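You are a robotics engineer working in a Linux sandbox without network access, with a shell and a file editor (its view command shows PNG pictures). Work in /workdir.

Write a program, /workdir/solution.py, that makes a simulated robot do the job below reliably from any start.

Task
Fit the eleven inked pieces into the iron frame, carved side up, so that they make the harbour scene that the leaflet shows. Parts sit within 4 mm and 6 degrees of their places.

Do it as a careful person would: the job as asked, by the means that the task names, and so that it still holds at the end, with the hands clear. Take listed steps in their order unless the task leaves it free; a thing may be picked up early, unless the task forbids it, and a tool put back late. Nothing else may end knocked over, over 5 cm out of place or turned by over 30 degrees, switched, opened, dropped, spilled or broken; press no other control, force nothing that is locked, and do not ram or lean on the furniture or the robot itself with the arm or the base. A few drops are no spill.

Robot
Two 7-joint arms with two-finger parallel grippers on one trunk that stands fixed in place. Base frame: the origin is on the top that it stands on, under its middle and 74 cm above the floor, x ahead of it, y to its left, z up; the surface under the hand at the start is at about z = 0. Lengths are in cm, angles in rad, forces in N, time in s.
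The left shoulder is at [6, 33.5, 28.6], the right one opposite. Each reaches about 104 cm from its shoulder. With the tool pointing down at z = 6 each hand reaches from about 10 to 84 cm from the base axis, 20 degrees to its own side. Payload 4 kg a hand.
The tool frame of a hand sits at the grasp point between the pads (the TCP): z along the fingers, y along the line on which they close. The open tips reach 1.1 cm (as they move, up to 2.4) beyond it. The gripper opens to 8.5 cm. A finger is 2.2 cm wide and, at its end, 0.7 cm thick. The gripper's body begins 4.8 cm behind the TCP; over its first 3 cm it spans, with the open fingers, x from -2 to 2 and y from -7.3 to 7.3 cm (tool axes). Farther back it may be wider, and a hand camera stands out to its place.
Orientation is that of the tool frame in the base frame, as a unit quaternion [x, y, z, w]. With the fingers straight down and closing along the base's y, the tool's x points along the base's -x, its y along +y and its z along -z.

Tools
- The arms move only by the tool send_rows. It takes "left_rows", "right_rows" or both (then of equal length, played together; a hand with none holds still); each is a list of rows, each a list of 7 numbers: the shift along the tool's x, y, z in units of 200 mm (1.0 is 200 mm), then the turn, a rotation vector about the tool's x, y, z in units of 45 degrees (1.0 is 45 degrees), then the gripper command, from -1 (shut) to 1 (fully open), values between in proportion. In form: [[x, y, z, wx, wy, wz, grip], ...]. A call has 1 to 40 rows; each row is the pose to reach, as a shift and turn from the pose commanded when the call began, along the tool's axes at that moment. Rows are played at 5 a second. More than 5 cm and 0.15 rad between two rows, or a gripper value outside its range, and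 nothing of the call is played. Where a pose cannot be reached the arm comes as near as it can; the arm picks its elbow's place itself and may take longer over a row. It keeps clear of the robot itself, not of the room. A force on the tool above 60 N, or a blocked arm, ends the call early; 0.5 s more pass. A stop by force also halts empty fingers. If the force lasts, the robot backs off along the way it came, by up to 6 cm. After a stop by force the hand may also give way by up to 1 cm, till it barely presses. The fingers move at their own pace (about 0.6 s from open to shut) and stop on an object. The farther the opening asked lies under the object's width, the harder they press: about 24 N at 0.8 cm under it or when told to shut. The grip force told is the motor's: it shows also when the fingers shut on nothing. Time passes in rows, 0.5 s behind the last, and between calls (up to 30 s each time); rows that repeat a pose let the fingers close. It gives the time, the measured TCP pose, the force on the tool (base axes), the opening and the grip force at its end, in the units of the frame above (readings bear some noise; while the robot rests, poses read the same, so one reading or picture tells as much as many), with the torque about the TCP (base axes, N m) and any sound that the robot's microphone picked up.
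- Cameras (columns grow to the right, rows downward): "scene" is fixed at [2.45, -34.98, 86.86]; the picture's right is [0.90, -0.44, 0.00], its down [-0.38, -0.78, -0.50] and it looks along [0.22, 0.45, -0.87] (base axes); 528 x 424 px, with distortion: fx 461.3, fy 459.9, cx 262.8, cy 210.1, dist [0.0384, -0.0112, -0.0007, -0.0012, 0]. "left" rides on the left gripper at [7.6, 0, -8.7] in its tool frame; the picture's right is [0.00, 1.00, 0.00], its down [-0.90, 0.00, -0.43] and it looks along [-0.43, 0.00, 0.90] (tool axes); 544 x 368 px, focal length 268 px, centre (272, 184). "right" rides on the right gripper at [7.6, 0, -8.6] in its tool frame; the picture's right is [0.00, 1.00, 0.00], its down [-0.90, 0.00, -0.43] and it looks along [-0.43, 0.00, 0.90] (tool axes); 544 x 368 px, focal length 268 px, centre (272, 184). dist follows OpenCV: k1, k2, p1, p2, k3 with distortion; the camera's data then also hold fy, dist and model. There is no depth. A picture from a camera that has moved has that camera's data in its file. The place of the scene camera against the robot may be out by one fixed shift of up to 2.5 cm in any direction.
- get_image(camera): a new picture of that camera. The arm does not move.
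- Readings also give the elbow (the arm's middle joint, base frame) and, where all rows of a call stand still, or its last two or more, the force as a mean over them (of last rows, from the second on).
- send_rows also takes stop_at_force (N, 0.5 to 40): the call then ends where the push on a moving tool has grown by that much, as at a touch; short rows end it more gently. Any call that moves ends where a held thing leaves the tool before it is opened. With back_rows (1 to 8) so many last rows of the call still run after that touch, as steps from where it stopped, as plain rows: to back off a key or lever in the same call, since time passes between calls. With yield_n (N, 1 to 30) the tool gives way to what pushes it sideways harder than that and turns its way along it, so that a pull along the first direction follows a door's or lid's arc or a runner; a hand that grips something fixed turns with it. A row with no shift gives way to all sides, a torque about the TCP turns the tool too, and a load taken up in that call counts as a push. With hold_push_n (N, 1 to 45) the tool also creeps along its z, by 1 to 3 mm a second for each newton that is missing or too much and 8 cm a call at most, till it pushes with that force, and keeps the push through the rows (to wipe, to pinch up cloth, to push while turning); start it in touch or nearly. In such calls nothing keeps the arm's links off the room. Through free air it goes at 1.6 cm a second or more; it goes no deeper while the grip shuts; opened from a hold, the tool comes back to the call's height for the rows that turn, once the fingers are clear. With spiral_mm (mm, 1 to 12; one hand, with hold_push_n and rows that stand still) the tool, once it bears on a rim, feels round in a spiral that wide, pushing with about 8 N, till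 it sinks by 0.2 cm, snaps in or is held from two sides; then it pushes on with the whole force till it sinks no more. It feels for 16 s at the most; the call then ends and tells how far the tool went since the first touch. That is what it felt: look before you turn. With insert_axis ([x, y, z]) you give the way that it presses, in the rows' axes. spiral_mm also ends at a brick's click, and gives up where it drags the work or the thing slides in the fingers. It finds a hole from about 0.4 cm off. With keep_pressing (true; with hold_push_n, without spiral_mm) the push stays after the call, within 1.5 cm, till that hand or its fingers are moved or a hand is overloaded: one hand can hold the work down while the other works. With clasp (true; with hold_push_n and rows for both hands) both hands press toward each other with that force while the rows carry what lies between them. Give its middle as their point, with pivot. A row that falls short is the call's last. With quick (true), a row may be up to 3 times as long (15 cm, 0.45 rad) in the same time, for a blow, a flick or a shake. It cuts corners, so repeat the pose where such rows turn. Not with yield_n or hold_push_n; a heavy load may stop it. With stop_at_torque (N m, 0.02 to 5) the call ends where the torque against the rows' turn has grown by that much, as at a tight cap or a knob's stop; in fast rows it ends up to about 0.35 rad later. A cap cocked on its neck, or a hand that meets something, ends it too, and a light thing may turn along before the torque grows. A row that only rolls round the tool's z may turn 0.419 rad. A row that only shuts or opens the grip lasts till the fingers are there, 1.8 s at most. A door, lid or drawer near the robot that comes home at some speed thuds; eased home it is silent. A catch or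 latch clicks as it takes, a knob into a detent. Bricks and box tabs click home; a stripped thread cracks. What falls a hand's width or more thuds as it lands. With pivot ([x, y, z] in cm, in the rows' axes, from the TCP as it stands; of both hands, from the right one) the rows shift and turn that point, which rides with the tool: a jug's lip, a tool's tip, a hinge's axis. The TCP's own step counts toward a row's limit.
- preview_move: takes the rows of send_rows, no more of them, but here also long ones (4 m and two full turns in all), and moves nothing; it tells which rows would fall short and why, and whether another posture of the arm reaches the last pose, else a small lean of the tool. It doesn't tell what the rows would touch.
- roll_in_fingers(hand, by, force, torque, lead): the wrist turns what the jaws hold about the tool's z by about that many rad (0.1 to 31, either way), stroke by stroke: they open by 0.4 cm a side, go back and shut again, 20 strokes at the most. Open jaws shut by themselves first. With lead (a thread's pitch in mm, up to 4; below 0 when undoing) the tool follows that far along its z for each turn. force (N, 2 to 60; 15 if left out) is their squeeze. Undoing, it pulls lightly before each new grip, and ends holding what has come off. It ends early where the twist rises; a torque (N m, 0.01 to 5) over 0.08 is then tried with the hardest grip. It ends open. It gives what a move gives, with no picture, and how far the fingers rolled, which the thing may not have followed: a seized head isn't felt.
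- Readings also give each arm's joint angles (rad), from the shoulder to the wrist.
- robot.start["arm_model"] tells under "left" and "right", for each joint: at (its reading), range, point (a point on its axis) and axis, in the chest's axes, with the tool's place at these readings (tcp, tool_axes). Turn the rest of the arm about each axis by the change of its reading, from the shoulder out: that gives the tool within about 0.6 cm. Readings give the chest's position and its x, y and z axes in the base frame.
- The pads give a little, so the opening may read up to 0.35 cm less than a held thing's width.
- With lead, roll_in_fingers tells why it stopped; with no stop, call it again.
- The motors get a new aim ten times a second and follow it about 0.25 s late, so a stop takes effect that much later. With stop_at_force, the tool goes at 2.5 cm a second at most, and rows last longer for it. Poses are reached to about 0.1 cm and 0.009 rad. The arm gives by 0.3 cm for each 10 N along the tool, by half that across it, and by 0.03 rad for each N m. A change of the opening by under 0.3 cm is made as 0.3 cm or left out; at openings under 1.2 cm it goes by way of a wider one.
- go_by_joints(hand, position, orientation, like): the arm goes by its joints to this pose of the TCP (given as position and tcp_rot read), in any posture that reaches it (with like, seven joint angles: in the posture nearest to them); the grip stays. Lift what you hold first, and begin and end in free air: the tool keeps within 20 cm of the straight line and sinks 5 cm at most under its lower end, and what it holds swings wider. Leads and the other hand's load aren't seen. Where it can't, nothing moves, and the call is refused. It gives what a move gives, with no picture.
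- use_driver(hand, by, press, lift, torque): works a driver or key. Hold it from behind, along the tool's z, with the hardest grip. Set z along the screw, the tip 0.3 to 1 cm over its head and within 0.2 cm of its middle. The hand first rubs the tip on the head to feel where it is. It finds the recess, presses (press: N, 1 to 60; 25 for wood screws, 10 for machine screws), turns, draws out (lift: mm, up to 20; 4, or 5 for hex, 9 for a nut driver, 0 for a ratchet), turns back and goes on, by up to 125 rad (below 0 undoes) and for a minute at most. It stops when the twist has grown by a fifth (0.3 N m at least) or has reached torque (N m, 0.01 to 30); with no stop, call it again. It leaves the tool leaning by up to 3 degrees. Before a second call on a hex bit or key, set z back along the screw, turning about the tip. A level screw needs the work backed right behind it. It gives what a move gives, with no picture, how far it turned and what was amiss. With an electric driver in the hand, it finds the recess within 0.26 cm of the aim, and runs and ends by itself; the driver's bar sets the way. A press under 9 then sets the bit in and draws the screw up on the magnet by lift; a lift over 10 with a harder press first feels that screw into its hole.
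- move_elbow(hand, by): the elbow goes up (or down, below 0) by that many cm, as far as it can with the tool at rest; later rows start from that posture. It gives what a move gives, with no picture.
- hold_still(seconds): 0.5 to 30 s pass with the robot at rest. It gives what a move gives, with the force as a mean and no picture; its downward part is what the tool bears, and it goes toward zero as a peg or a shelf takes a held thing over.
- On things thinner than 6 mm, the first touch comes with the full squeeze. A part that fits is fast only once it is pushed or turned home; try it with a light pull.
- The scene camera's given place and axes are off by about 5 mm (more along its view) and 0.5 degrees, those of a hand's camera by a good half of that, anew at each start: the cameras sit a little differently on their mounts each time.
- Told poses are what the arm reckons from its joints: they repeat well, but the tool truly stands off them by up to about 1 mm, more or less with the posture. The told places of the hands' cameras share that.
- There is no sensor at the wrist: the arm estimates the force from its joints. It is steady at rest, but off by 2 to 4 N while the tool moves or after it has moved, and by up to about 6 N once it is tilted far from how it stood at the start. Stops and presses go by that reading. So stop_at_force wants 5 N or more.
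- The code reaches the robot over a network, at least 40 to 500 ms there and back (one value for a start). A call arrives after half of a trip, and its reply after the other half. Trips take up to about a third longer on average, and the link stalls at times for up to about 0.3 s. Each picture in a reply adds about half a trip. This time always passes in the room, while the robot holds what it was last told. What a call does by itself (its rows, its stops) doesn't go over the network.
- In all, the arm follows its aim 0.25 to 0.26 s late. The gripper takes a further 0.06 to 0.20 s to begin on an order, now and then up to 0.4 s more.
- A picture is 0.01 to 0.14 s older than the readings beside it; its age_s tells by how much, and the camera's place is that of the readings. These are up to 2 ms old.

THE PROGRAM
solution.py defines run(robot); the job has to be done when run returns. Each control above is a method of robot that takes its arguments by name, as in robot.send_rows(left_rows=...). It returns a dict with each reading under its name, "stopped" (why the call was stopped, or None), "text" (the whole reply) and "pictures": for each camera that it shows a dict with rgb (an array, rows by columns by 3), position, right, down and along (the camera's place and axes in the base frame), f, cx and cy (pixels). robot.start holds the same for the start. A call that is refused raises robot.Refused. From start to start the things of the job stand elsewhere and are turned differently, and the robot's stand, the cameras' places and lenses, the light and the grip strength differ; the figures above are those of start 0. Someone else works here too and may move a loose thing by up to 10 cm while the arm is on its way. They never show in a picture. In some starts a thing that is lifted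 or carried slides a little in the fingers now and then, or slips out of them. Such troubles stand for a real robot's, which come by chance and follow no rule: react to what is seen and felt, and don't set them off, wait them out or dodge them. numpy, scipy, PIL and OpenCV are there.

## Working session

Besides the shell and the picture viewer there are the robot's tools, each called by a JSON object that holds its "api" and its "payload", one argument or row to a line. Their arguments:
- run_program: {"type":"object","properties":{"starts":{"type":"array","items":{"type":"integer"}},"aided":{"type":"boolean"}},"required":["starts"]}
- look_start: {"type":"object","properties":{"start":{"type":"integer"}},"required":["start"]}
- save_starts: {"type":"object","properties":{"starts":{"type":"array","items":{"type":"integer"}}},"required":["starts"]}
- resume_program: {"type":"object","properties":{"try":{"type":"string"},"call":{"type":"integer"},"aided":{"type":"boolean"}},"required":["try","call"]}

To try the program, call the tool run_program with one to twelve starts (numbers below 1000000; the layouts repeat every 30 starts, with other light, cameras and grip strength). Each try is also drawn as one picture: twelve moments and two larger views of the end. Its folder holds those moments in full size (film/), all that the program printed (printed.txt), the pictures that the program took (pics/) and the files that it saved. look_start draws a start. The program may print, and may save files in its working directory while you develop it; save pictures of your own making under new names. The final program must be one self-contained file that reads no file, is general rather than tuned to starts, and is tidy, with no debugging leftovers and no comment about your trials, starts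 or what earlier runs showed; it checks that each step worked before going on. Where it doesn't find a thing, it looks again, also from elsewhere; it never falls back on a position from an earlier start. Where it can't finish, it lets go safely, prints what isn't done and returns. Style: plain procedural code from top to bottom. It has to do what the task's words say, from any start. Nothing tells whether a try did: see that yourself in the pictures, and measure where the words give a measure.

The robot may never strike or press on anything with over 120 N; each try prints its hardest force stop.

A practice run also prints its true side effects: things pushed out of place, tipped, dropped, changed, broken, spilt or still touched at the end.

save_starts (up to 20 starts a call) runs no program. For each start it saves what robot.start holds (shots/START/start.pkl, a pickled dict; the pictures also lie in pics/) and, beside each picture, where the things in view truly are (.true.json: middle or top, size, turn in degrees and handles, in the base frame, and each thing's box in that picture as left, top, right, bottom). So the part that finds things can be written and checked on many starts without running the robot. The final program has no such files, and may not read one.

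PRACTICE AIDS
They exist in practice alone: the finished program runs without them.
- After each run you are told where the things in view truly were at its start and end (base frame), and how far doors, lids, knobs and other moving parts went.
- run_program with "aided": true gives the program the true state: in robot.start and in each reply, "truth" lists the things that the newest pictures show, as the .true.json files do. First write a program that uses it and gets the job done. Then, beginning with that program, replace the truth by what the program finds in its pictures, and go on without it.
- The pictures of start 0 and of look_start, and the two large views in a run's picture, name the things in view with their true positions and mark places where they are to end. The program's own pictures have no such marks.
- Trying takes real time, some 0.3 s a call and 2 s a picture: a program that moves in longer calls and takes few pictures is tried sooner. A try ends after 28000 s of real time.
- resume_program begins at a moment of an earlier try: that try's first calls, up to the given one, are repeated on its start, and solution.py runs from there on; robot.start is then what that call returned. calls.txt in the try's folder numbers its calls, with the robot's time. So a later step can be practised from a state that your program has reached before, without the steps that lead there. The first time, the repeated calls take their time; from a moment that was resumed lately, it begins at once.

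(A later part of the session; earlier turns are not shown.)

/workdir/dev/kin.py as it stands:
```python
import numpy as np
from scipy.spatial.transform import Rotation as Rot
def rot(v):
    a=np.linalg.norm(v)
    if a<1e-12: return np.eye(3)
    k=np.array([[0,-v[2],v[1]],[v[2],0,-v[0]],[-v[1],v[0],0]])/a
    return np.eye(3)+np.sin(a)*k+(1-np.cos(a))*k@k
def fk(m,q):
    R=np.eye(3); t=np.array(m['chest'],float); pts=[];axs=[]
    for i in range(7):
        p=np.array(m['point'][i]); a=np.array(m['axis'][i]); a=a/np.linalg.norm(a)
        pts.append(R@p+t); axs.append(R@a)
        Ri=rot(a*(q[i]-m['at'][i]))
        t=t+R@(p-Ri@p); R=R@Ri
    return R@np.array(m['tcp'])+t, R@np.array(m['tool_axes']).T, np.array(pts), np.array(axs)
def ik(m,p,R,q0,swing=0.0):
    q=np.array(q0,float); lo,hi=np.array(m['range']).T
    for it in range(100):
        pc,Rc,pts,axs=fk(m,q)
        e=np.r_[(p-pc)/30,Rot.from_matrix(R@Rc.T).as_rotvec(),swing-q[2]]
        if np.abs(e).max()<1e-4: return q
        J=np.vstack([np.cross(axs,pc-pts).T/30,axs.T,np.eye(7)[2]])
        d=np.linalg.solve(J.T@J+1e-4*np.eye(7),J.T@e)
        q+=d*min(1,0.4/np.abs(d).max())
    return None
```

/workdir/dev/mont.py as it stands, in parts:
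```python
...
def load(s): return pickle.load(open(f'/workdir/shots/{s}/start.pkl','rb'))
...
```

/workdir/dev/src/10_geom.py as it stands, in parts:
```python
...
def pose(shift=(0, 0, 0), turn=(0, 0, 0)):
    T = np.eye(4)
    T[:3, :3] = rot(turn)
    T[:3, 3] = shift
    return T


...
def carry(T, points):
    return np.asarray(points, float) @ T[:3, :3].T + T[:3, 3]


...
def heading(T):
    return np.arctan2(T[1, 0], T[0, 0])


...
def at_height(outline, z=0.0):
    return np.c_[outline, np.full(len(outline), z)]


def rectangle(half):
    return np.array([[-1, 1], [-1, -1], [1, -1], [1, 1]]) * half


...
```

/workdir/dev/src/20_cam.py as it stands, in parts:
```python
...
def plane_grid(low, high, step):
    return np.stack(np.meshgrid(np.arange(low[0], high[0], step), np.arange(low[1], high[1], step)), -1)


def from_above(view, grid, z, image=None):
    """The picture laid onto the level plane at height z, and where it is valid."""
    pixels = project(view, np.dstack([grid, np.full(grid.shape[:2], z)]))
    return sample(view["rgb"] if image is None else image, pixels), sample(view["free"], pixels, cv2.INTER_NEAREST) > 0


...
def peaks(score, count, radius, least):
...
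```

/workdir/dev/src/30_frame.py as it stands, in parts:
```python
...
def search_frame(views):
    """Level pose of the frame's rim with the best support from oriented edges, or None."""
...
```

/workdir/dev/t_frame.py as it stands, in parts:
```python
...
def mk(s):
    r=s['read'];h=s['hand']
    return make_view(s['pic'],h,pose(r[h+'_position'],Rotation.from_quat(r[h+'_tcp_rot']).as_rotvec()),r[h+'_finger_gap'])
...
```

```bash
cd /workdir/dev; wc -l src/*; cat src/00_head.py src/10_geom.py src/20_cam.py src/30_frame.py
```

```text
   25 src/00_head.py
   78 src/10_geom.py
  100 src/20_cam.py
   75 src/30_frame.py
  278 total
"""Fits the eleven inked pieces of the harbour scene into the iron frame.

Lengths are in cm. Poses are 4 x 4 matrices in the base frame. The pose of a piece lies in the middle of
its carved face and that of the frame in the middle of its rim, both with x along the rows, y toward the
top of the scene and z up.
"""
import cv2
import numpy as np
from scipy.optimize import least_squares
from scipy.spatial.transform import Rotation

TABLE_LOW, TABLE_HIGH = (0, -56), (66, 62)
FRAME_HALF, POCKET_HALF = np.array([9.85, 7.75]), np.array([8.45, 6.35])
FRAME_THICK, POCKET_DEPTH, BOARD_TOP = 1.3, 0.9, 0.9
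RIM_TOP = BOARD_TOP + FRAME_THICK
PIECE_THICK, PIECE_DEPTH, ROW_PITCH, PLAY = 2.1, 4.1, 4.2, 0.1

# The leaflet's rows from the top, in the order of its steps, and the cuts between pieces (x at top, x at bottom).
ROWS = [(("cloud", "gull", "sun", "ray"), ((-4.5, -3.7), (0.2, -0.4), (3.7, 4.9))),
        (("hill", "boat", "tower"), ((-2.4, -3.4), (2.4, 3.4))),
        (("reed", "wave", "fish", "pebble"), ((-3.7, -4.8), (-0.5, 0.4), (4.7, 3.8)))]

state = {}


# ---------------------------------------------------------------- geometry

def rot(v):
    return Rotation.from_rotvec(v).as_matrix()


def pose(shift=(0, 0, 0), turn=(0, 0, 0)):
    T = np.eye(4)
    T[:3, :3] = rot(turn)
    T[:3, 3] = shift
    return T


def inv(T):
    return np.linalg.inv(T)


def carry(T, points):
    return np.asarray(points, float) @ T[:3, :3].T + T[:3, 3]


def twist(T):
    return np.r_[T[:3, 3], Rotation.from_matrix(T[:3, :3]).as_rotvec()]


def moved(T, step):
    """T after a step (shift and turn) along its own axes."""
    return T @ pose(step[:3], step[3:])


def raised(T, height):
    return pose((0, 0, height)) @ T


def heading(T):
    return np.arctan2(T[1, 0], T[0, 0])


def slope(T):
    return np.degrees(np.arccos(min(1.0, abs(T[2, 2]))))


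def at_height(outline, z=0.0):
    return np.c_[outline, np.full(len(outline), z)]


def rectangle(half):
    return np.array([[-1, 1], [-1, -1], [1, -1], [1, 1]]) * half


def outside(outline, points):
    """How far points lie beyond each side of an anticlockwise convex outline."""
    along = np.roll(outline, -1, 0) - outline
    normal = along[:, ::-1] * [1, -1] / np.linalg.norm(along, axis=1)[:, None]
    return points[..., :2] @ normal.T - (outline * normal).sum(1)


def tip_reach(gap):
    return np.interp(gap, [0, 4.1, 5.5, 7.0, 8.53], [2.40, 2.21, 1.99, 1.62, 1.07])


def hand_boxes(gap):
    """The hand as boxes (low corner, high corner) in the tool frame: fingers, links, body, camera, wrist."""
    inner, tip = gap / 2, tip_reach(gap)
    half = [((-1.1, inner, tip - 2.0), (1.1, inner + 0.8, tip)),
            ((-1.1, inner, tip - 3.9), (1.1, inner + 1.6, tip - 2.0)),
            ((-1.5, inner - 0.2, tip - 6.5), (1.5, inner + 3.2, tip - 3.6)),
            ((-2.0, inner - 1.0, -9.5), (2.0, min(7.4, inner + 4.4), tip - 5.2))]
    mirror = [((a[0], -b[1], a[2]), (b[0], -a[1], b[2])) for a, b in half]
    rest = [((-3.4, -3.4, -14), (3.4, 3.4, -6.3)), ((3, -2.6, -13), (10, 2.6, -7.6)),
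            ((-4.4, -4.4, -32), (4.4, 4.4, -14))]
    return np.array(half + mirror + rest)


def box_corners(box):
    return np.array([[box[i, 0], box[j, 1], box[k, 2]] for i in (0, 1) for j in (0, 1) for k in (0, 1)])


# ---------------------------------------------------------------- cameras

def make_view(picture, hand, tool, gap):
    axes = np.array([picture["right"], picture["down"], picture["along"]]).T
    told = pose(picture["position"], Rotation.from_matrix(axes).as_rotvec())
    view = dict(hand=hand, told=told, tool=tool, gap=gap, f=picture["f"], rgb=picture["rgb"].astype(np.float32),
                centre=np.array([picture["cx"], picture["cy"]]) - 0.5)
    return remount(view)


def remount(view):
    """Applies the mounting correction of the hand's camera and masks the hand out of the picture."""
    view["pose"] = moved(view["told"], state["mount"][view["hand"]])
    view["free"] = np.zeros(view["rgb"].shape[:2], np.uint8)
    view["free"][2:-2, 2:-2] = 1
    for box in hand_boxes(view["gap"])[:8]:
        hide(view, view["free"], carry(view["tool"], box_corners(box)), 2)
    view["free"][-28:] = 0
    return view


def project(view, points):
    local = (points - view["pose"][:3, 3]) @ view["pose"][:3, :3]
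    return local[..., :2] / np.maximum(local[..., 2:], 0.3) * view["f"] + view["centre"]


def hide(view, mask, points, margin):
    hull = cv2.convexHull(np.round(project(view, points)).astype(np.int32))
    cv2.fillConvexPoly(mask, hull, 0)
    if margin:
        cv2.polylines(mask, [hull], True, 0, 2 * margin)


def sample(image, pixels, how=cv2.INTER_LINEAR):
    grid = np.clip(pixels, -9, 9999).astype(np.float32).reshape(-1, pixels.shape[-2], 2)
    return cv2.remap(image, grid, None, how).reshape(pixels.shape[:-1] + image.shape[2:])


def plane_grid(low, high, step):
    return np.stack(np.meshgrid(np.arange(low[0], high[0], step), np.arange(low[1], high[1], step)), -1)


def from_above(view, grid, z, image=None):
    """The picture laid onto the level plane at height z, and where it is valid."""
    pixels = project(view, np.dstack([grid, np.full(grid.shape[:2], z)]))
    return sample(view["rgb"] if image is None else image, pixels), sample(view["free"], pixels, cv2.INTER_NEAREST) > 0


def pixel_shift(view, T, points):
    """Pixels of points that ride on T, and how they move with a step of T."""
    local = inv(view["pose"]) @ T
    x, y, z = carry(local, points).T
    lens = view["f"] / z[:, None, None] * np.stack([np.c_[z / z, 0 * z, -x / z], np.c_[0 * z, z / z, -y / z]], 1)
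    by_shift = lens @ local[:3, :3]
    return project(view, carry(T, points)), np.concatenate([by_shift, np.cross(points[:, None], by_shift)], 2)


def find_edges(view, T, outline, thick, reach, free, count):
    """Looks across the sides of a prism's top. Gives points, edge pixels, normals, whether the side wall shows."""
    eye = carry(inv(T), view["pose"][:3, 3])
    facing = outside(outline, eye)
    share = np.linspace(0.08, 0.92, count)[:, None]
    offsets = np.arange(-reach - 1, reach + 1.01, 0.25)
    found = []
    for k, (a, b) in enumerate(zip(outline, np.roll(outline, -1, 0))):
        points = at_height(a + (b - a) * share)
        pixels = project(view, carry(T, points))
        along = (pixels[-1] - pixels[0]) / (np.linalg.norm(pixels[-1] - pixels[0]) + 1e-9)
        normal = np.array([-along[1], along[0]])
        line = pixels[:, None] + offsets[:, None] * normal
        profile = sum(sample(view["rgb"], line + d * along, cv2.INTER_CUBIC) for d in (-1.5, 0, 1.5)) / 3
        change = np.linalg.norm(profile[:, 4:] - profile[:, :-4], axis=2)
        rows, middle = np.arange(count), offsets[2:-2]
        top = np.argmax(change * np.exp(-0.5 * (middle / (reach + 1)) ** 2), 1).clip(1, len(middle) - 2)
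        before, peak, after = change[rows, top - 1], change[rows, top], change[rows, top + 1]
        shift = middle[top] + 0.125 * np.clip((after - before) / np.maximum(2 * peak - before - after, 1e-6), -2, 2)
        wall = np.abs((project(view, carry(T, points - [0, 0, thick])) - pixels) @ normal) * (facing[k] > 0)
        clear = sample(free, line[:, [0, len(offsets) // 2, -1]], cv2.INTER_NEAREST).min(1) > 0
        found.append(np.c_[points, pixels + shift[:, None] * normal, np.tile(normal, (count, 1)), wall, peak,
                           np.full(count, k)][clear])
    found = np.vstack(found)
    return dict(points=found[:, :3], pixels=found[:, 3:5], normals=found[:, 5:7], wall=found[:, 7],
                strength=found[:, 8], side=found[:, 9])


def edge_misfit(view, T, edges):
    pixels, change = pixel_shift(view, T, edges["points"])
    return ((edges["pixels"] - pixels) * edges["normals"]).sum(1), np.einsum("ni,nij->nj", edges["normals"], change)


def peaks(score, count, radius, least):
    score = score.copy()
    for _ in range(count):
        _, value, _, spot = cv2.minMaxLoc(score)
        if value < least:
            return
        cv2.circle(score, spot, radius, -1, -1)
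        yield spot[::-1], value


# ---------------------------------------------------------------- finding the frame

def search_frame(views):
    """Level pose of the frame's rim with the best support from oriented edges, or None."""
    step = 0.25
    grid = plane_grid(TABLE_LOW, TABLE_HIGH, step)
    total, seen = np.zeros(grid.shape[:2] + (2,), np.float32), np.zeros(grid.shape[:2], np.float32)
    for view in views:
        flat, valid = from_above(view, grid, RIM_TOP, cv2.GaussianBlur(np.log(view["rgb"][..., 0] + 10), (0, 0), 1))
        flat = cv2.GaussianBlur(flat, (0, 0), 1.2)
        valid = cv2.erode(valid.astype(np.uint8), np.ones((9, 9))) > 0
        rise = np.dstack(np.gradient(flat)[::-1])
        total += rise / (np.linalg.norm(rise, axis=2, keepdims=True) + 0.04) * valid[..., None]
        seen += valid
    total /= np.maximum(seen, 1)[..., None]
    best, best_score = None, 0.2
    corners = rectangle(FRAME_HALF)
    for angle in np.radians(np.arange(-180, 0, 3)):
        T = pose(turn=(0, 0, angle))
        kernel = np.zeros((2, 105, 105), np.float32)
        for a, b in zip(corners, np.roll(corners, -1, 0)):
            spots = np.round(carry(T, at_height(np.linspace(a, b, 50)))[:, :2] / step).astype(int) + 52
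            kernel[:, spots[:, 1], spots[:, 0]] = (T[:2, :2] @ (a + b) / np.linalg.norm(a + b))[:, None] / 200
        score = cv2.filter2D(total[..., 0], -1, kernel[0]) + cv2.filter2D(total[..., 1], -1, kernel[1])
        for spot, best_score in peaks(score, 1, 1, best_score):
            best = pose((*grid[spot], RIM_TOP)) @ T
    return best


def frame_edges(view, frame, reach, covers=()):
    free = view["free"].copy()
    for name, T in covers:
        hide(view, free, carry(T, prism(name)), 2)
    edges = find_edges(view, frame, rectangle(FRAME_HALF), FRAME_THICK, reach, free, 40)
    usable = (edges["wall"] < 0.4) | (edges["wall"] > reach + 3)
    return {key: value[usable] for key, value in edges.items()}


def fit_frame(view, guess, covers=()):
    """Pose of the frame near the guess, and the share of its visible outline that agrees with it."""
    frame, trust = guess, np.diag(1 / np.array([0.15, 0.15, 0.05, 0.004, 0.004, 0.02]) ** 2)
    for reach in (9, 5, 2.5, 1.5):
        edges = frame_edges(view, frame, reach, covers)
        if len(edges["side"]) < 15:
            return guess, 0.0
        for _ in range(4):
            misfit, change = edge_misfit(view, frame, edges)
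            weight = 1 / (1 + (misfit / (0.25 * reach)) ** 2) ** 2
            step = np.linalg.solve(change.T * weight @ change + trust,
                                   change.T * weight @ misfit - trust @ twist(inv(guess) @ frame))
            frame = moved(frame, step)
    edges = frame_edges(view, frame, 3.5, covers)
    return frame, np.sum(np.abs(edge_misfit(view, frame, edges)[0]) < 0.8) / max(len(edges["side"]), 15)


def fit_mount(views, guess):
    """Solves for the camera's mounting error and the frame's pose from views in several directions."""
    hand = views[0]["hand"]
    spread = np.array([0.4, 0.4, 0.7, 0.004, 0.004, 0.004, 3, 3, 0.01, 0.02, 0.02, 0.2])
    values = np.zeros(12)
    for reach in (16, 9, 4, 2):
        edges = [frame_edges(view, moved(guess, values[6:]), reach) for view in views]

        def misfit(x):
            return np.concatenate([edge_misfit(dict(view, pose=moved(view["told"], x[:6])), moved(guess, x[6:]), e)[0]
                                   for view, e in zip(views, edges)] + [x / spread * 0.5])

        fit = least_squares(misfit, values, loss="soft_l1", f_scale=0.1 * reach, x_scale=spread)
        values = fit.x
        state["mount"][hand] = values[:6]
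        for view in views:
            remount(view)
    return moved(guess, values[6:]), np.mean(np.abs(fit.fun[:-12]) < 0.8)
```

```bash
cd /workdir/dev; cat vis0.py shape.py mont.py; ls ../shots | head -40; ls ../shots/0 ../shots/0/*
```

```text
import numpy as np, cv2, pickle
from scipy.spatial.transform import Rotation as Rot
from scipy.optimize import least_squares
from kin import rot
np.set_printoptions(precision=3,suppress=True,linewidth=170)
def camof(pic,c=np.zeros(6),df=0):
    R=np.array([pic['right'],pic['down'],pic['along']]).T
    u,_,vt=np.linalg.svd(R); R=u@vt
    return dict(R=R@rot(c[3:]),t=np.array(pic['position'])+R@c[:3],f=pic['f']+df,c=np.array([pic['cx']-.5,pic['cy']-.5]))
def proj(cam,P):
    X=(P-cam['t'])@cam['R']
    return X[...,:2]/X[...,2:]*cam['f']+cam['c']
def samp(img,uv):
    sh=uv.shape[:-1]; u=uv.reshape(-1,sh[-1],2).astype(np.float32)
    return cv2.remap(img,u[...,0],u[...,1],cv2.INTER_CUBIC,borderMode=cv2.BORDER_REPLICATE).reshape(sh+(-1,))
def fingermask():
    m=np.ones((368,544),np.uint8)
    cv2.fillPoly(m,[np.array([(150,213),(190,213),(190,265),(165,330),(200,338),(345,338),(380,330),(355,265),(355,213),(395,213),(470,275),(544,285),(544,368),(0,368),(0,285),(75,275)])],0)
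    m[:4]=0;m[-4:]=0;m[:,:4]=0;m[:,-4:]=0
    return m
FM=fingermask()
def edgepts(img,cam,A,B,rng,n=40,mask=FM,m=0.06):
    s=np.linspace(m,1-m,n)[:,None]; P=A+(B-A)*s
    uv=proj(cam,P); d=proj(cam,B)-proj(cam,A); d/=np.linalg.norm(d); nn=np.array([-d[1],d[0]])
    o=np.arange(-rng,rng+.01,.25)
    prof=np.mean([samp(img,uv[:,None]+o[:,None]*nn+k*d) for k in(-1,0,1)],0)
    g=np.linalg.norm(prof[:,4:]-prof[:,:-4],axis=2); oo=o[2:-2]
    k=np.clip(g.argmax(1),1,len(oo)-2); i=np.arange(n)
    a,b,c=g[i,k-1],g[i,k],g[i,k+1]
    off=oo[k]+.25*np.clip(.5*(a-c)/(a-2*b+c-1e-9),-1,1)
    q=uv+off[:,None]*nn
    ij=np.round(q).astype(int); ok=(ij[:,0]>=0)&(ij[:,0]<544)&(ij[:,1]>=0)&(ij[:,1]<368)
    ok[ok]=mask[ij[ok,1],ij[ok,0]]>0
    return q[ok]
def linedist(cam,A,B,q):
    a,b=proj(cam,A),proj(cam,B); d=(b-a)/np.linalg.norm(b-a)
    return (q-a)@np.array([-d[1],d[0]])
from vis0 import *
import json
S=pickle.load(open('../runs/006_start0/snaps.pkl','rb'))
cal=pickle.load(open('cal0.pkl','rb'))
for h in cal:
    dz=2.2-cal[h][8]
    cal[h][:3]+=np.array([0,0.433,-0.901])*dz*np.array([1,1,1])
cuts={0:[(0,0),(3.9,4.6),(8.55,8.0),(12.15,13.25),(16.8,16.8)],1:[(0,0),(5.9,4.9),(10.75,11.7),(16.8,16.8)],2:[(0,0),(4.6,3.65),(7.9,8.6),(13.0,12.1),(16.8,16.8)]}
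rows=[['cloud','gull','sun','ray'],['hill','boat','tower'],['reed','wave','fish','pebble']]
res_all={}
def quad(s): # tl,tr,br,bl x ; half depth
    return np.array([[s[0],s[4],0],[s[3],-s[4],0],[s[2],-s[4],0],[s[1],s[4],0]])
tiles=[]
for r,row in enumerate(rows):
  for i,n in enumerate(row):
    a,b=cuts[r][i],cuts[r][i+1]
    sh=np.array([a[0],b[0],b[1],a[1],2.05]); sh[:4]-=(sh[:4].min()+sh[:4].max())/2
    V=[s for s in S if s['tag']==n]
    tr=[t for s in V for t in s['truth'] if t['name']==n+' piece'][0]
    best=None
    tilts=[(0,0)] if tr['tilt']==0 else [(np.radians(tr['tilt'])*np.cos(k),np.radians(tr['tilt'])*np.sin(k)) for k in np.arange(8)*np.pi/4]
    for t0 in tilts:
      def world(x,vi=None):
        R=rot(np.array([x[4],x[5],0]))@rot(np.array([0,0,x[3]]))
        s=np.r_[x[6:9],0,x[9]]; s[3]=-s[:3].sum()+SUM
        off=0 if vi is None else x[10+3*vi:13+3*vi]
        return quad(s)@R.T+x[:3]+off,s,R
      SUM=sh[:4].sum()
      x=np.r_[np.array(tr['centre'])+rot(np.r_[t0,0])[:,2]*1.03,np.radians(tr['yaw']),t0,sh[:3],2.05,np.zeros(3*len(V))]
      cams=[camof(s['pic'],cal[s['hand']][:6]) for s in V]
      for rng in(7,4,2.5):
        obs=[]
        for vi,s in enumerate(V):
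            C,_,R=world(x,vi); cam=cams[vi]; img=s['pic']['rgb'].astype(np.float32)
            if n not in('pebble','reed'): img=img-0.7*img.mean(2,keepdims=True)
            for k in range(4):
                A,B=C[k],C[(k+1)%4]; nrm=np.cross(B-A,R[:,2]); nrm/=np.linalg.norm(nrm)
                if (cam['t']-A)@nrm>-.3: continue
                obs.append((vi,k,edgepts(img,cam,A,B,rng)))
        def res(x):
            o=[x[10:]*100, x[4:6]*(300 if tr['tilt']==0 else 0),[(x[2]-(tr['foot_top_z'][1]))*(0 if tr['tilt']==0 else 0)]]
            for vi,k,q in obs:
                C=world(x,vi)[0]; o.append(linedist(cams[vi],C[k],C[(k+1)%4],q))
            return np.concatenate(o)
        rr=least_squares(res,x,loss='cauchy',f_scale=.4); x=rr.x
      if best is None or rr.cost/len(rr.fun)<best[0]: best=(rr.cost/len(rr.fun),x.copy(),np.median(abs(rr.fun)))
    x=best[1]; C,s,R=world(x)
    print(n,'z',x[2].round(3),tr['foot_top_z'],'depth',(2*s[4]).round(3),'top',(s[1]-s[0]).round(3),'bot',(s[2]-s[3]).round(3),'lslant',(s[3]-s[0]).round(3),'rslant',(s[2]-s[1]).round(3),'len',(s[:4].max()-s[:4].min()).round(3),tr['size'],best[2].round(2),np.degrees(x[4:6]).round(1))
    mid=(s[:4].max()+s[:4].min())/2
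    g=np.stack(np.meshgrid(np.arange(-150,150)*.025+mid+.0125,-np.arange(-100,100)*.025-.0125,[0.]),-1)[:,:,0]
    ims=[samp(V[vi]['pic']['rgb'].astype(np.float32),proj(cams[vi],g@R.T+x[:3]+x[10+3*vi:13+3*vi])) for vi in range(len(V))]
    tiles.append(np.median(ims,0)); res_all[n]=(s,ims)
tiles.insert(7,tiles[0]*0)
cv2.imwrite('a.png',np.vstack([np.hstack(tiles[i:i+4]) for i in(0,4,8)])[:,:,::-1].clip(0,255).astype('uint8'))
pickle.dump(res_all,open('shape0.pkl','wb'))
import pickle,numpy as np,cv2,sys
def load(s): return pickle.load(open(f'/workdir/shots/{s}/start.pkl','rb'))
if __name__=='__main__':
    for k,rng in enumerate([range(0,12),range(12,24),range(24,32)]):
        ims=[]
        for s in rng:
            im=load(s)['pictures']['scene']['rgb'][:,:,::-1].copy()
            im=cv2.resize(im,(528,424))
            cv2.putText(im,str(s),(5,25),0,0.9,(0,255,255),2)
            ims.append(im)
        while len(ims)%4: ims.append(ims[0]*0)
        cv2.imwrite(f'dev/scene{k}.png',np.vstack([np.hstack(ims[i:i+4]) for i in range(0,len(ims),4)]))
0
1
10
11
12
13
14
15
16
17
18
19
2
20
21
22
23
24
25
26
27
28
29
3
30
31
4
5
6
7
8
9
../shots/0/start.pkl

../shots/0:
pics
start.pkl

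../shots/0/pics:
000_left.json
000_left.png
000_left.true.json
000_right.json
000_right.png
000_right.true.json
000_scene.json
000_scene.png
000_scene.true.json
```

View /workdir/dev/scene0.png

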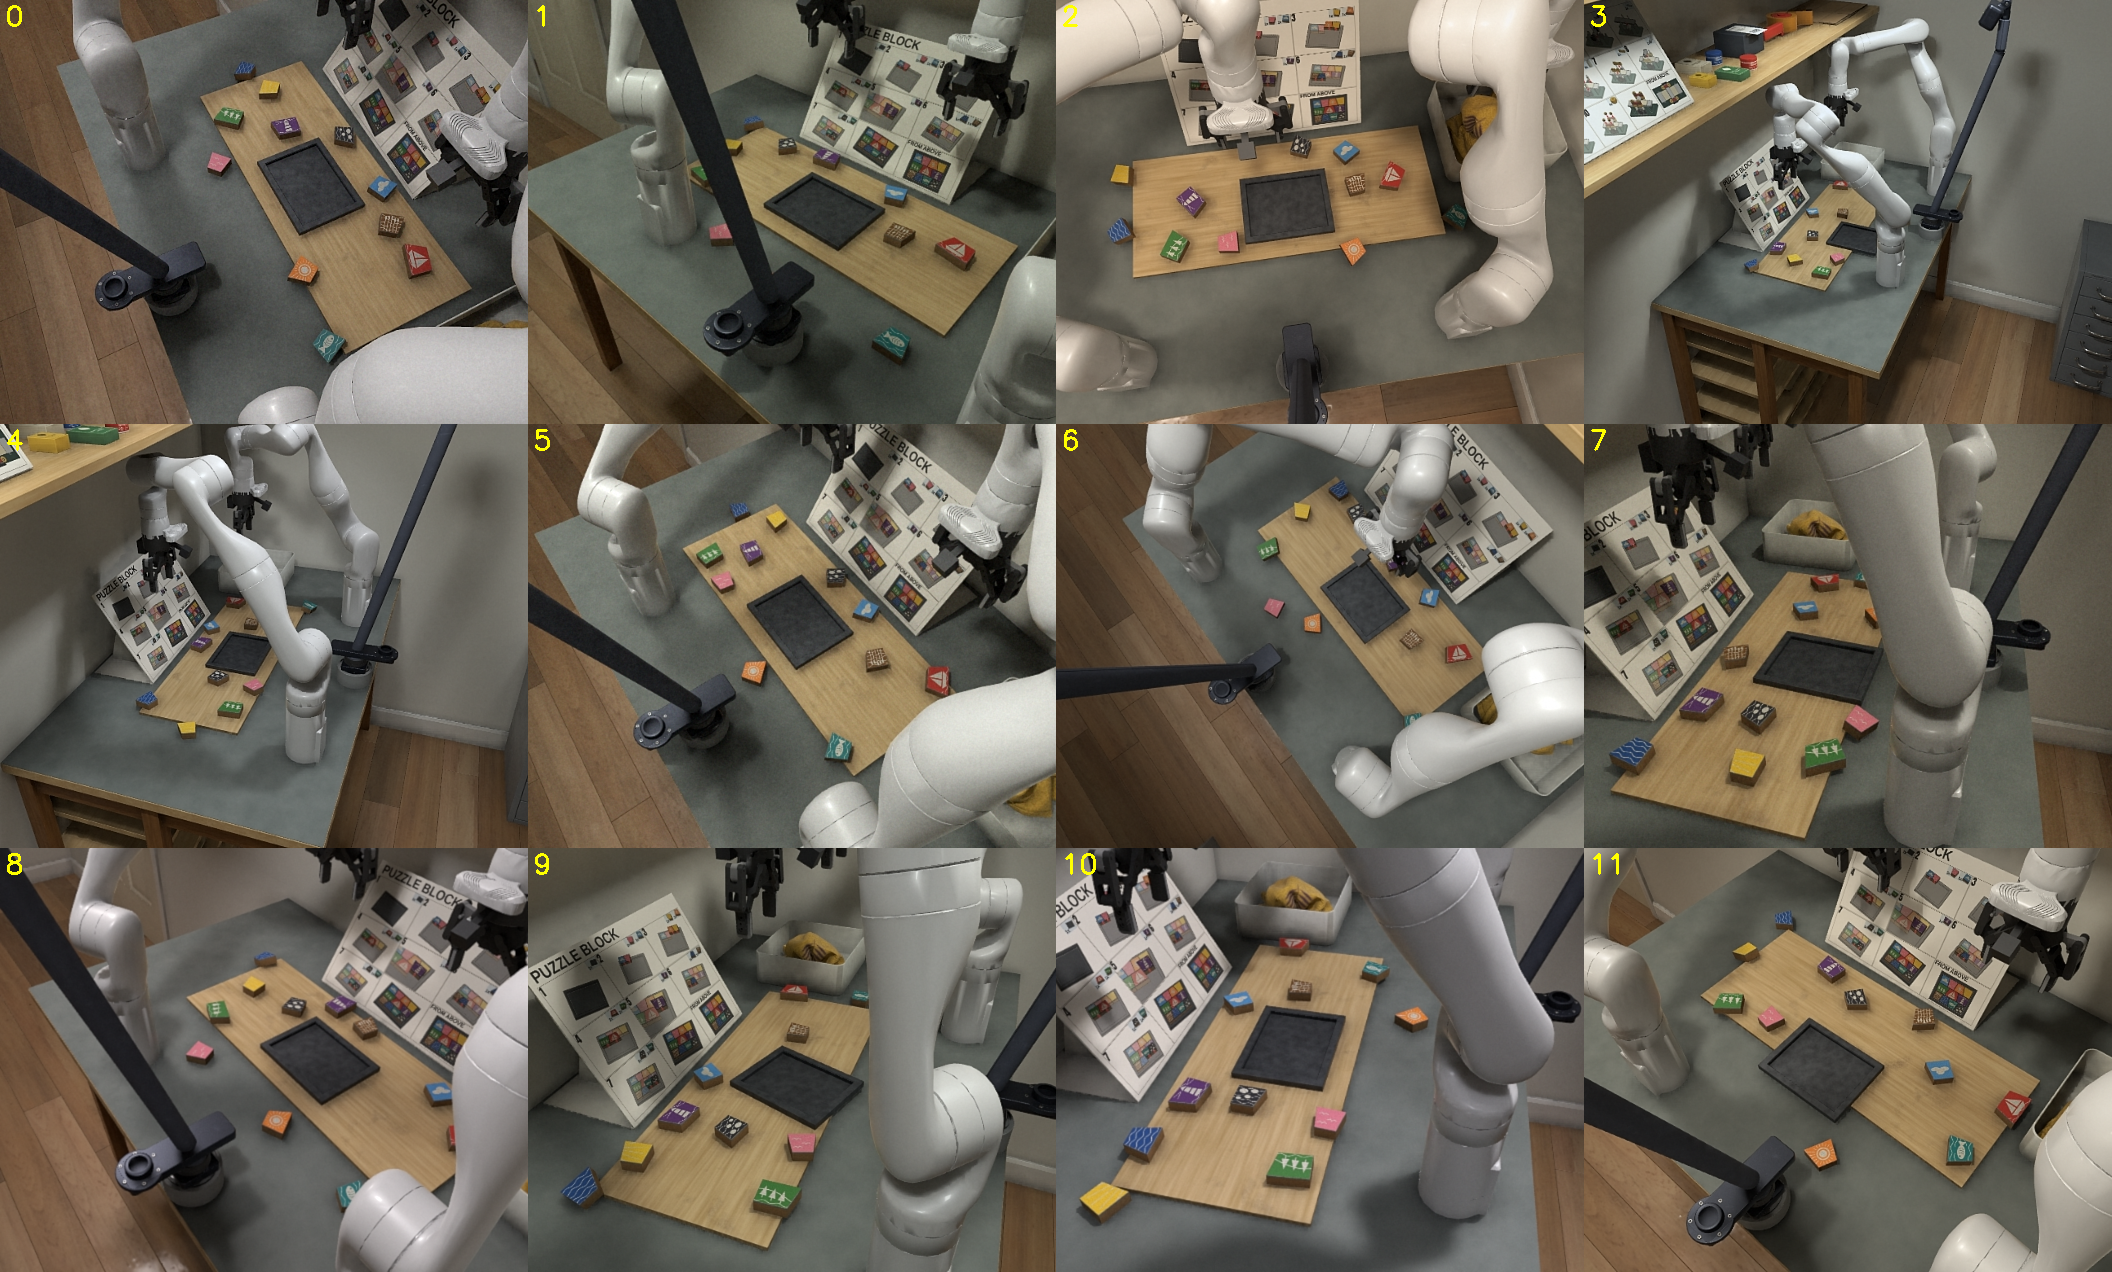

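```bash
cd /workdir/dev; cat > m2.py <<'E'
import pickle,sys,numpy as np,cv2
d=sys.argv[1]; tags=sys.argv[2].split(',')
S=[s for s in pickle.load(open(f'../runs/{d}/snaps.pkl','rb')) if s['tag'] in tags]
ims=[s['pic']['rgb'][:,:,::-1] for s in S][:12]
while len(ims)%4: ims.append(ims[0]*0)
cv2.imwrite('a.png',np.vstack([np.hstack(ims[i:i+4]) for i in range(0,len(ims),4)]))
E
python m2.py 007_start3 survey,frame
```

```text
(no output)
```

View /workdir/dev/a.png

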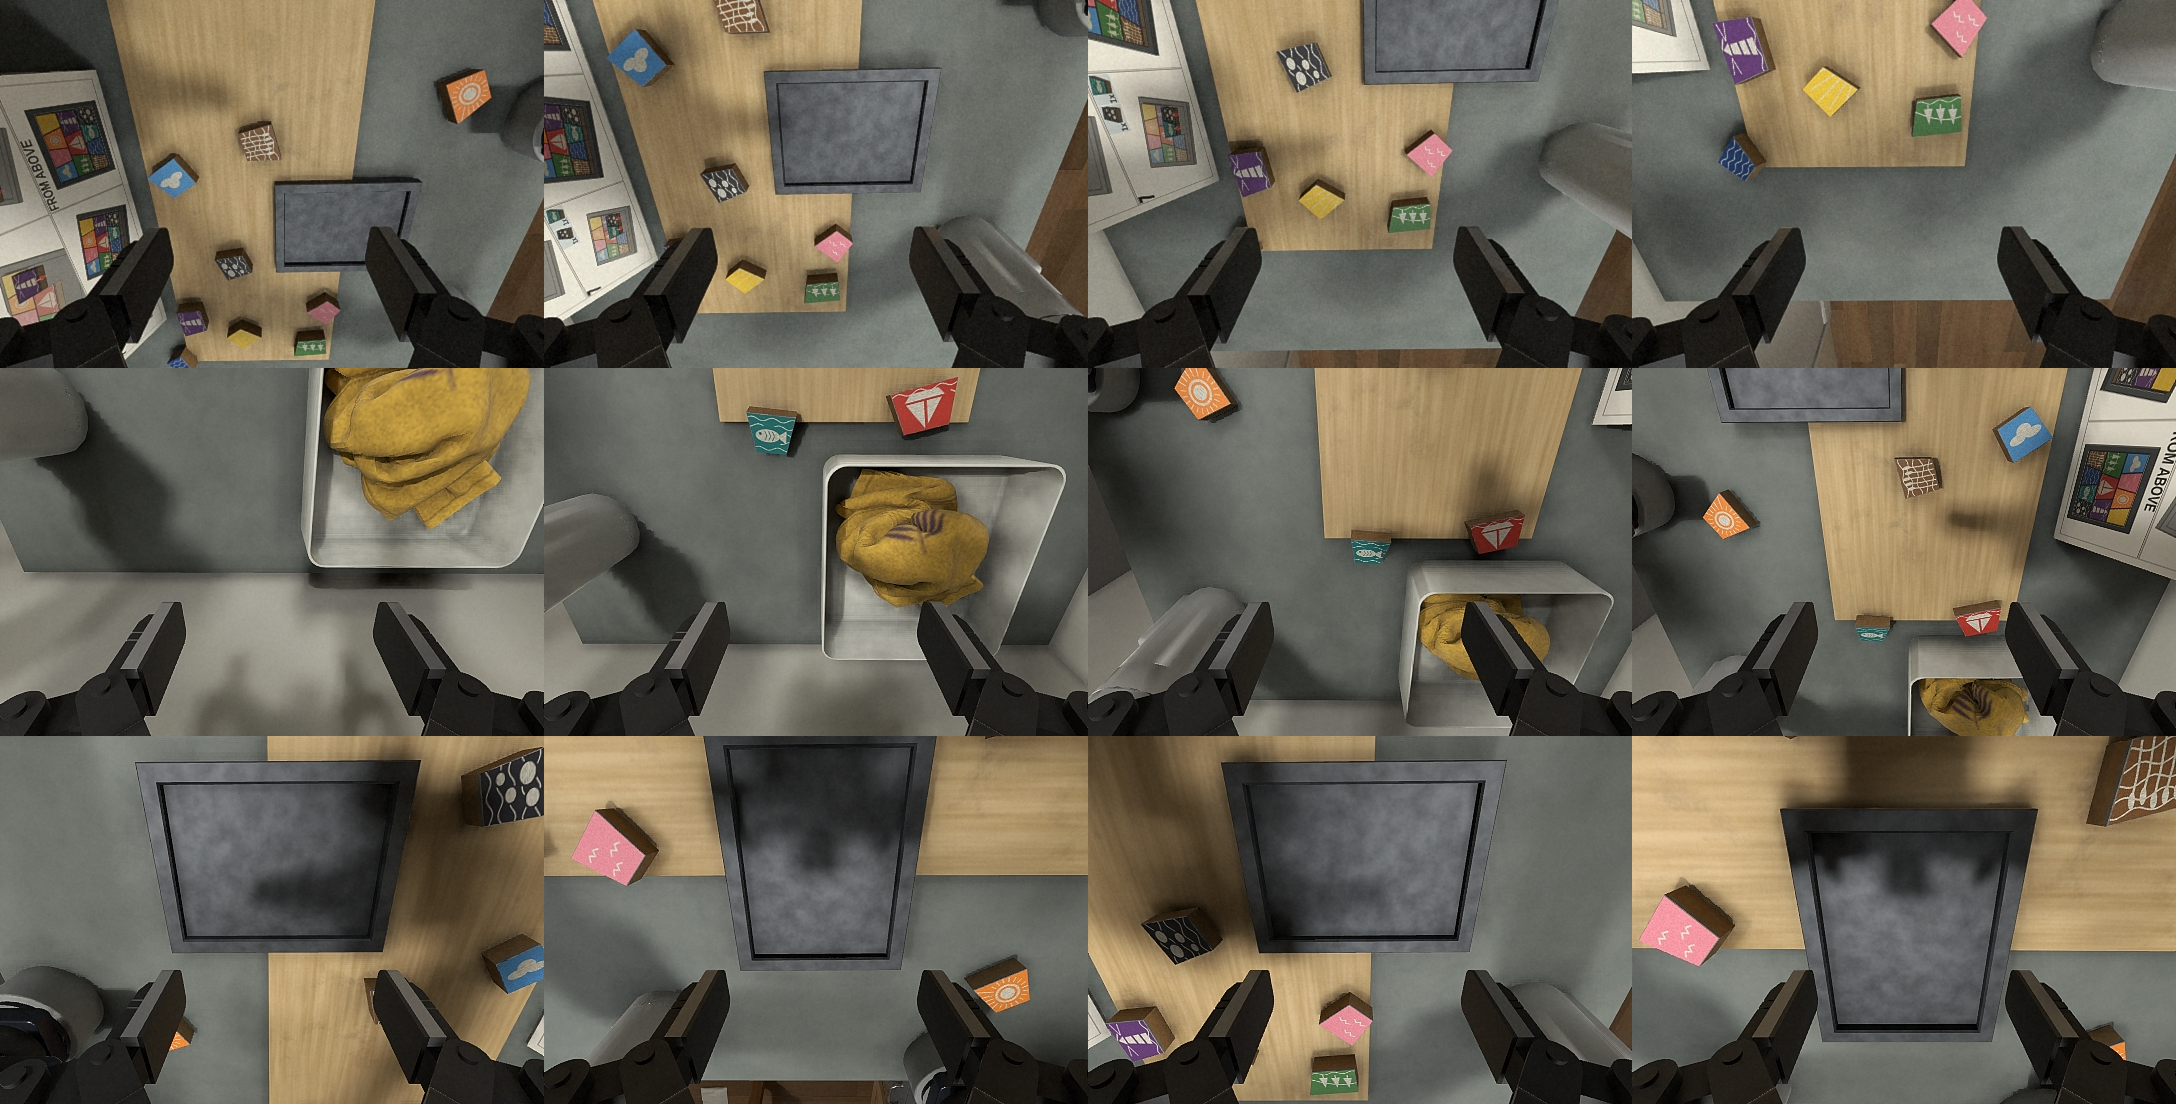

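```bash
cd /workdir/dev; python - <<'E'
import re
s=open('src/30_frame.py').read()
a=s.index('def search_frame'); b=s.index('def frame_edges')
s=s[:a]+'''def search_frame(view):
    """The level pose of the rim whose outer and inner outline find most edges in the view, and that score."""
    step = 0.2
    grid = plane_grid(np.maximum(view["pose"][:2, 3] - 36, TABLE_LOW), np.minimum(view["pose"][:2, 3] + 36, TABLE_HIGH), step)
    flat, valid = from_above(view, grid, RIM_TOP, cv2.GaussianBlur(np.log(view["rgb"] + 15), (0, 0), 1))
    dy, dx = np.gradient(flat, axis=(0, 1))
    xx, yy, xy = (cv2.GaussianBlur(product.sum(2), (0, 0), 1.3) for product in (dx * dx, dy * dy, dx * dy))
    weight = cv2.erode(valid.astype(np.uint8), np.ones((9, 9))) / (xx + yy + 0.003)
    fields = [(field * weight).astype(np.float32) for field in (xx - yy, 2 * xy)]
    best, best_score = None, 0.0
    for angle in np.radians(np.arange(-180, 0, 3)):
        T = pose(turn=(0, 0, angle))
        kernels = np.zeros((2, 131, 131), np.float32)
        for corners in (rectangle(FRAME_HALF), rectangle(POCKET_HALF)):
            for k, sign in enumerate((1, -1, 1, -1)):
                side = at_height(np.linspace(corners[k], corners[(k + 1) % 4], 40))
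                spots = np.round(carry(T, side)[:, :2] / step).astype(int) + 65
                kernels[:, spots[:, 1], spots[:, 0]] = np.c_[[np.cos(2 * angle), np.sin(2 * angle)]] * sign / 320
        score = sum(cv2.filter2D(field, -1, kernel, borderType=cv2.BORDER_CONSTANT) for field, kernel in zip(fields, kernels))
        for spot, best_score in peaks(score, 1, 1, best_score):
            best = pose((*grid[spot], RIM_TOP)) @ T
    return best, best_score


'''+s[b:]
open('src/30_frame.py','w').write(s)
E
cat > t_f2.py <<'E'
from t_frame import *
for d in sorted(glob.glob('../runs/00[67]_*')):
    S=pickle.load(open(d+'/snaps.pkl','rb'))
    state['mount']={'left':np.zeros(6),'right':np.zeros(6)}
    tr=[t for s in S for t in s['truth'] if t['name']=='iron frame'][0]
    print(d,tr['centre'],tr['yaw'])
    for s in [s for s in S if s['tag'] in('survey','frame')][:16]:
        t=time.time(); F,q=search_frame(mk(s))
        print('   ',s['tag'][0],s['hand'][0],(F[:2,3]-tr['centre'][:2]).round(1),round((np.degrees(heading(F))-tr['yaw']+90)%180-90,1),round(q,2),end=';')
    print(round(time.time()-t,2))
E
python t_f2.py
```

```text
../runs/006_start0 [35.0, 9.0, 1.6] -90.0
    f l [ 0.2 -0.2] 0.0 0.75;    f l [-0.4 -0.1] 0.0 0.59;    f l [-1.2 -0.1] 0.0 0.63;    f l [ 0.4 -0.4] 0.0 0.57;    f l [ 0.2 -0.5] 0.0 0.72;    f l [ 0.2 -0.6] 0.0 0.52;    f l [-0.1  0. ] 0.0 0.72;    f l [0.4 0.1] 0.0 0.56;    f l [1.2 0.1] 0.0 0.63;    f l [0.  0.5] 0.0 0.58;    f l [0.  0.9] 0.0 0.67;    f l [0.  0.6] 0.0 0.55;    f r [0.2 0.2] 0.0 0.77;    f r [0.  0.2] 0.0 0.54;    f r [0.  0.3] 0.0 0.58;    f r [-0.4  0.1] 0.0 0.54;0.53
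../runs/007_start13 [25.0, -1.0, 1.6] -90.0
    s l [0.8 0.1] 0.0 0.81;    s l [0.  0.3] 0.0 0.34;    s l [28.6 29. ] -87.0 0.32;    s l [30.4 49.9] 0.0 0.21;    s r [ 13.  -46.2] 87.0 0.4;    s r [ 11.2 -50. ] -90.0 0.35;    s r [ 0.2 -0.2] 0.0 0.37;    s r [1.  0.1] 0.0 0.8;    f r [ 0.2 -0.4] 0.0 0.71;    f r [ 0.2 -0.2] 0.0 0.83;    f r [-0.2  0.3] 0.0 0.72;    f r [0.8 0.2] 0.0 0.54;    f l [0.  0.3] 0.0 0.74;    f l [-0.2  0.1] 0.0 0.83;    f l [-0.2 -0.4] 0.0 0.73;    f l [0.6 0.3] 0.0 0.54;0.48
../runs/007_start19 [30.0, 9.0, 1.6] -90.0
    s l [ 0.2 -1. ] 0.0 0.78;    s l [ 0.2 -0.2] 0.0 0.58;    s l [26.8 15.4] -81.0 0.3;    s l [ 7.4 27.6] -90.0 0.24;    s r [ 13.6 -47.2] -90.0 0.34;    s r [ 12.2 -46. ] -90.0 0.34;    s r [ 10.4 -45.1] -90.0 0.27;    s r [ 0.4 -0.1] 0.0 0.48;    f r [ 0.2 -0.4] 0.0 0.69;    f r [ 0.2 -0.1] 0.0 0.83;    f r [-0.2  0.4] 0.0 0.68;    f r [0.8 0.2] 0.0 0.54;    f l [0.2 0.4] 0.0 0.67;    f l [0.2 0. ] 0.0 0.85;    f l [-0.2 -0.4] 0.0 0.71;    f l [1.  0.3] 0.0 0.56;0.49
../runs/007_start26 [23.7, 5.6, 1.6] -24.0
    s l [ 0.9 -0.5] 0.0 0.7;    s l [ 0.7 -0.3] 0.0 0.45;    s l [37.1 17.1] 24.0 0.31;    s l [10.1 31.1] 24.0 0.2;    s r [ 23.1 -43.6] 24.0 0.35;    s r [ 19.1 -44.2] -66.0 0.36;    s r [ 21.5 -41.5] 27.0 0.24;    s r [0.5 0.2] 0.0 0.61;    f r [ 0.1 -0.2] 0.0 0.7;    f r [ 0.3 -0.5] 0.0 0.61;    f r [ 0.5 -0.1] 0.0 0.67;    f r [0.3 0.1] 0.0 0.64;    f l [-0.1  0.1] 0.0 0.61;    f l [ 0.9 -0.5] 0.0 0.54;    f l [0.1 0.2] 0.0 0.66;    f l [ 0.9 -0.4] 0.0 0.62;0.5
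../runs/007_start3 [24.5, 15.7, 1.6] 1.0
    s l [ 0.7 -0.8] -1.0 0.61;    s l [ 0.7 -0.1] -1.0 0.73;    s l [ 1.1 -0.1] 2.0 0.36;    s l [ 5.9 23.1] 89.0 0.26;    s r [ 22.7 -60.9] -1.0 0.48;    s r [ 20.7 -48.1] -4.0 0.44;    s r [  6.7 -26.4] 89.0 0.32;    s r [ 36.9 -14.9] 83.0 0.35;    f r [ 0.7 -0.2] -1.0 0.77;    f r [-0.5 -0.4] -1.0 0.64;    f r [0.1 0.2] -1.0 0.75;    f r [ 0.1 -0.2] -1.0 0.72;    f l [ 0.7 -0.1] -1.0 0.76;    f l [0.9 0.3] -1.0 0.53;    f l [0.3 0.4] -1.0 0.81;    f l [0.7 0.1] -1.0 0.7;0.5
../runs/007_start5 [29.6, 8.8, 1.6] -90.0
    s l [ 0.2 -0.7] 0.0 0.78;    s l [ 0.  -0.3] 0.0 0.57;    s l [22.2 15.7] 0.0 0.33;    s l [ 6.4 26.5] -90.0 0.27;    s r [ 12.4 -46.8] -90.0 0.35;    s r [ 10. -46.] -87.0 0.33;    s r [  5.8 -18.8] -90.0 0.28;    s r [ 0.2 -0.4] 0.0 0.47;    f r [ 0.  -0.4] 0.0 0.7;    f r [ 0.  -0.1] 0.0 0.82;    f r [0.  0.4] 0.0 0.69;    f r [ 0.6 -0.2] 0.0 0.54;    f l [ 0.  -0.5] 0.0 0.61;    f l [ 0.2 -0. ] 0.0 0.84;    f l [-0.2  0.2] 0.0 0.61;    f l [ 0.9 -0. ] 0.0 0.55;0.5
../runs/007_start7 [26.9, 6.0, 1.6] -4.0
    s l [ 0.7 -0. ] 1.0 0.74;    s l [0.1 0.2] 1.0 0.51;    s l [ 9.7 16.8] 4.0 0.3;    s l [ 2.5 26.8] 1.0 0.22;    s r [ 12.5 -47.6] 4.0 0.39;    s r [ 11.1 -52.2] -83.0 0.41;    s r [ 30.5 -17.3] -5.0 0.35;    s r [ 0.5 -0. ] -2.0 0.59;    f r [0.3 0. ] 1.0 0.75;    f r [0.9 0.2] 1.0 0.58;    f r [ 0.5 -0. ] 1.0 0.76;    f r [0.6 0. ] 1.0 0.7;    f l [-0.1  0.2] 1.0 0.76;    f l [ 0.7 -0.2] 1.0 0.58;    f l [0.1 0.1] 1.0 0.76;    f l [ 0.8 -0.3] 1.0 0.66;0.51
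```

```bash
cd /workdir/dev; python - <<'E'
import pickle,cv2,numpy as np
out=[]
for d,i in(('007_start3',0),('007_start26',2),('007_start7',4),('007_start13',1)):
    S=[s for s in pickle.load(open(f'../runs/{d}/snaps.pkl','rb')) if s['tag']=='frame']
    out.append(cv2.resize(S[i]['pic']['rgb'][0:260,100:450,::-1],None,fx=2.6,fy=2.6,interpolation=cv2.INTER_CUBIC))
cv2.imwrite('a.png',np.vstack([np.hstack(out[:2]),np.hstack(out[2:])]))
E
```

```text
(no output)
```

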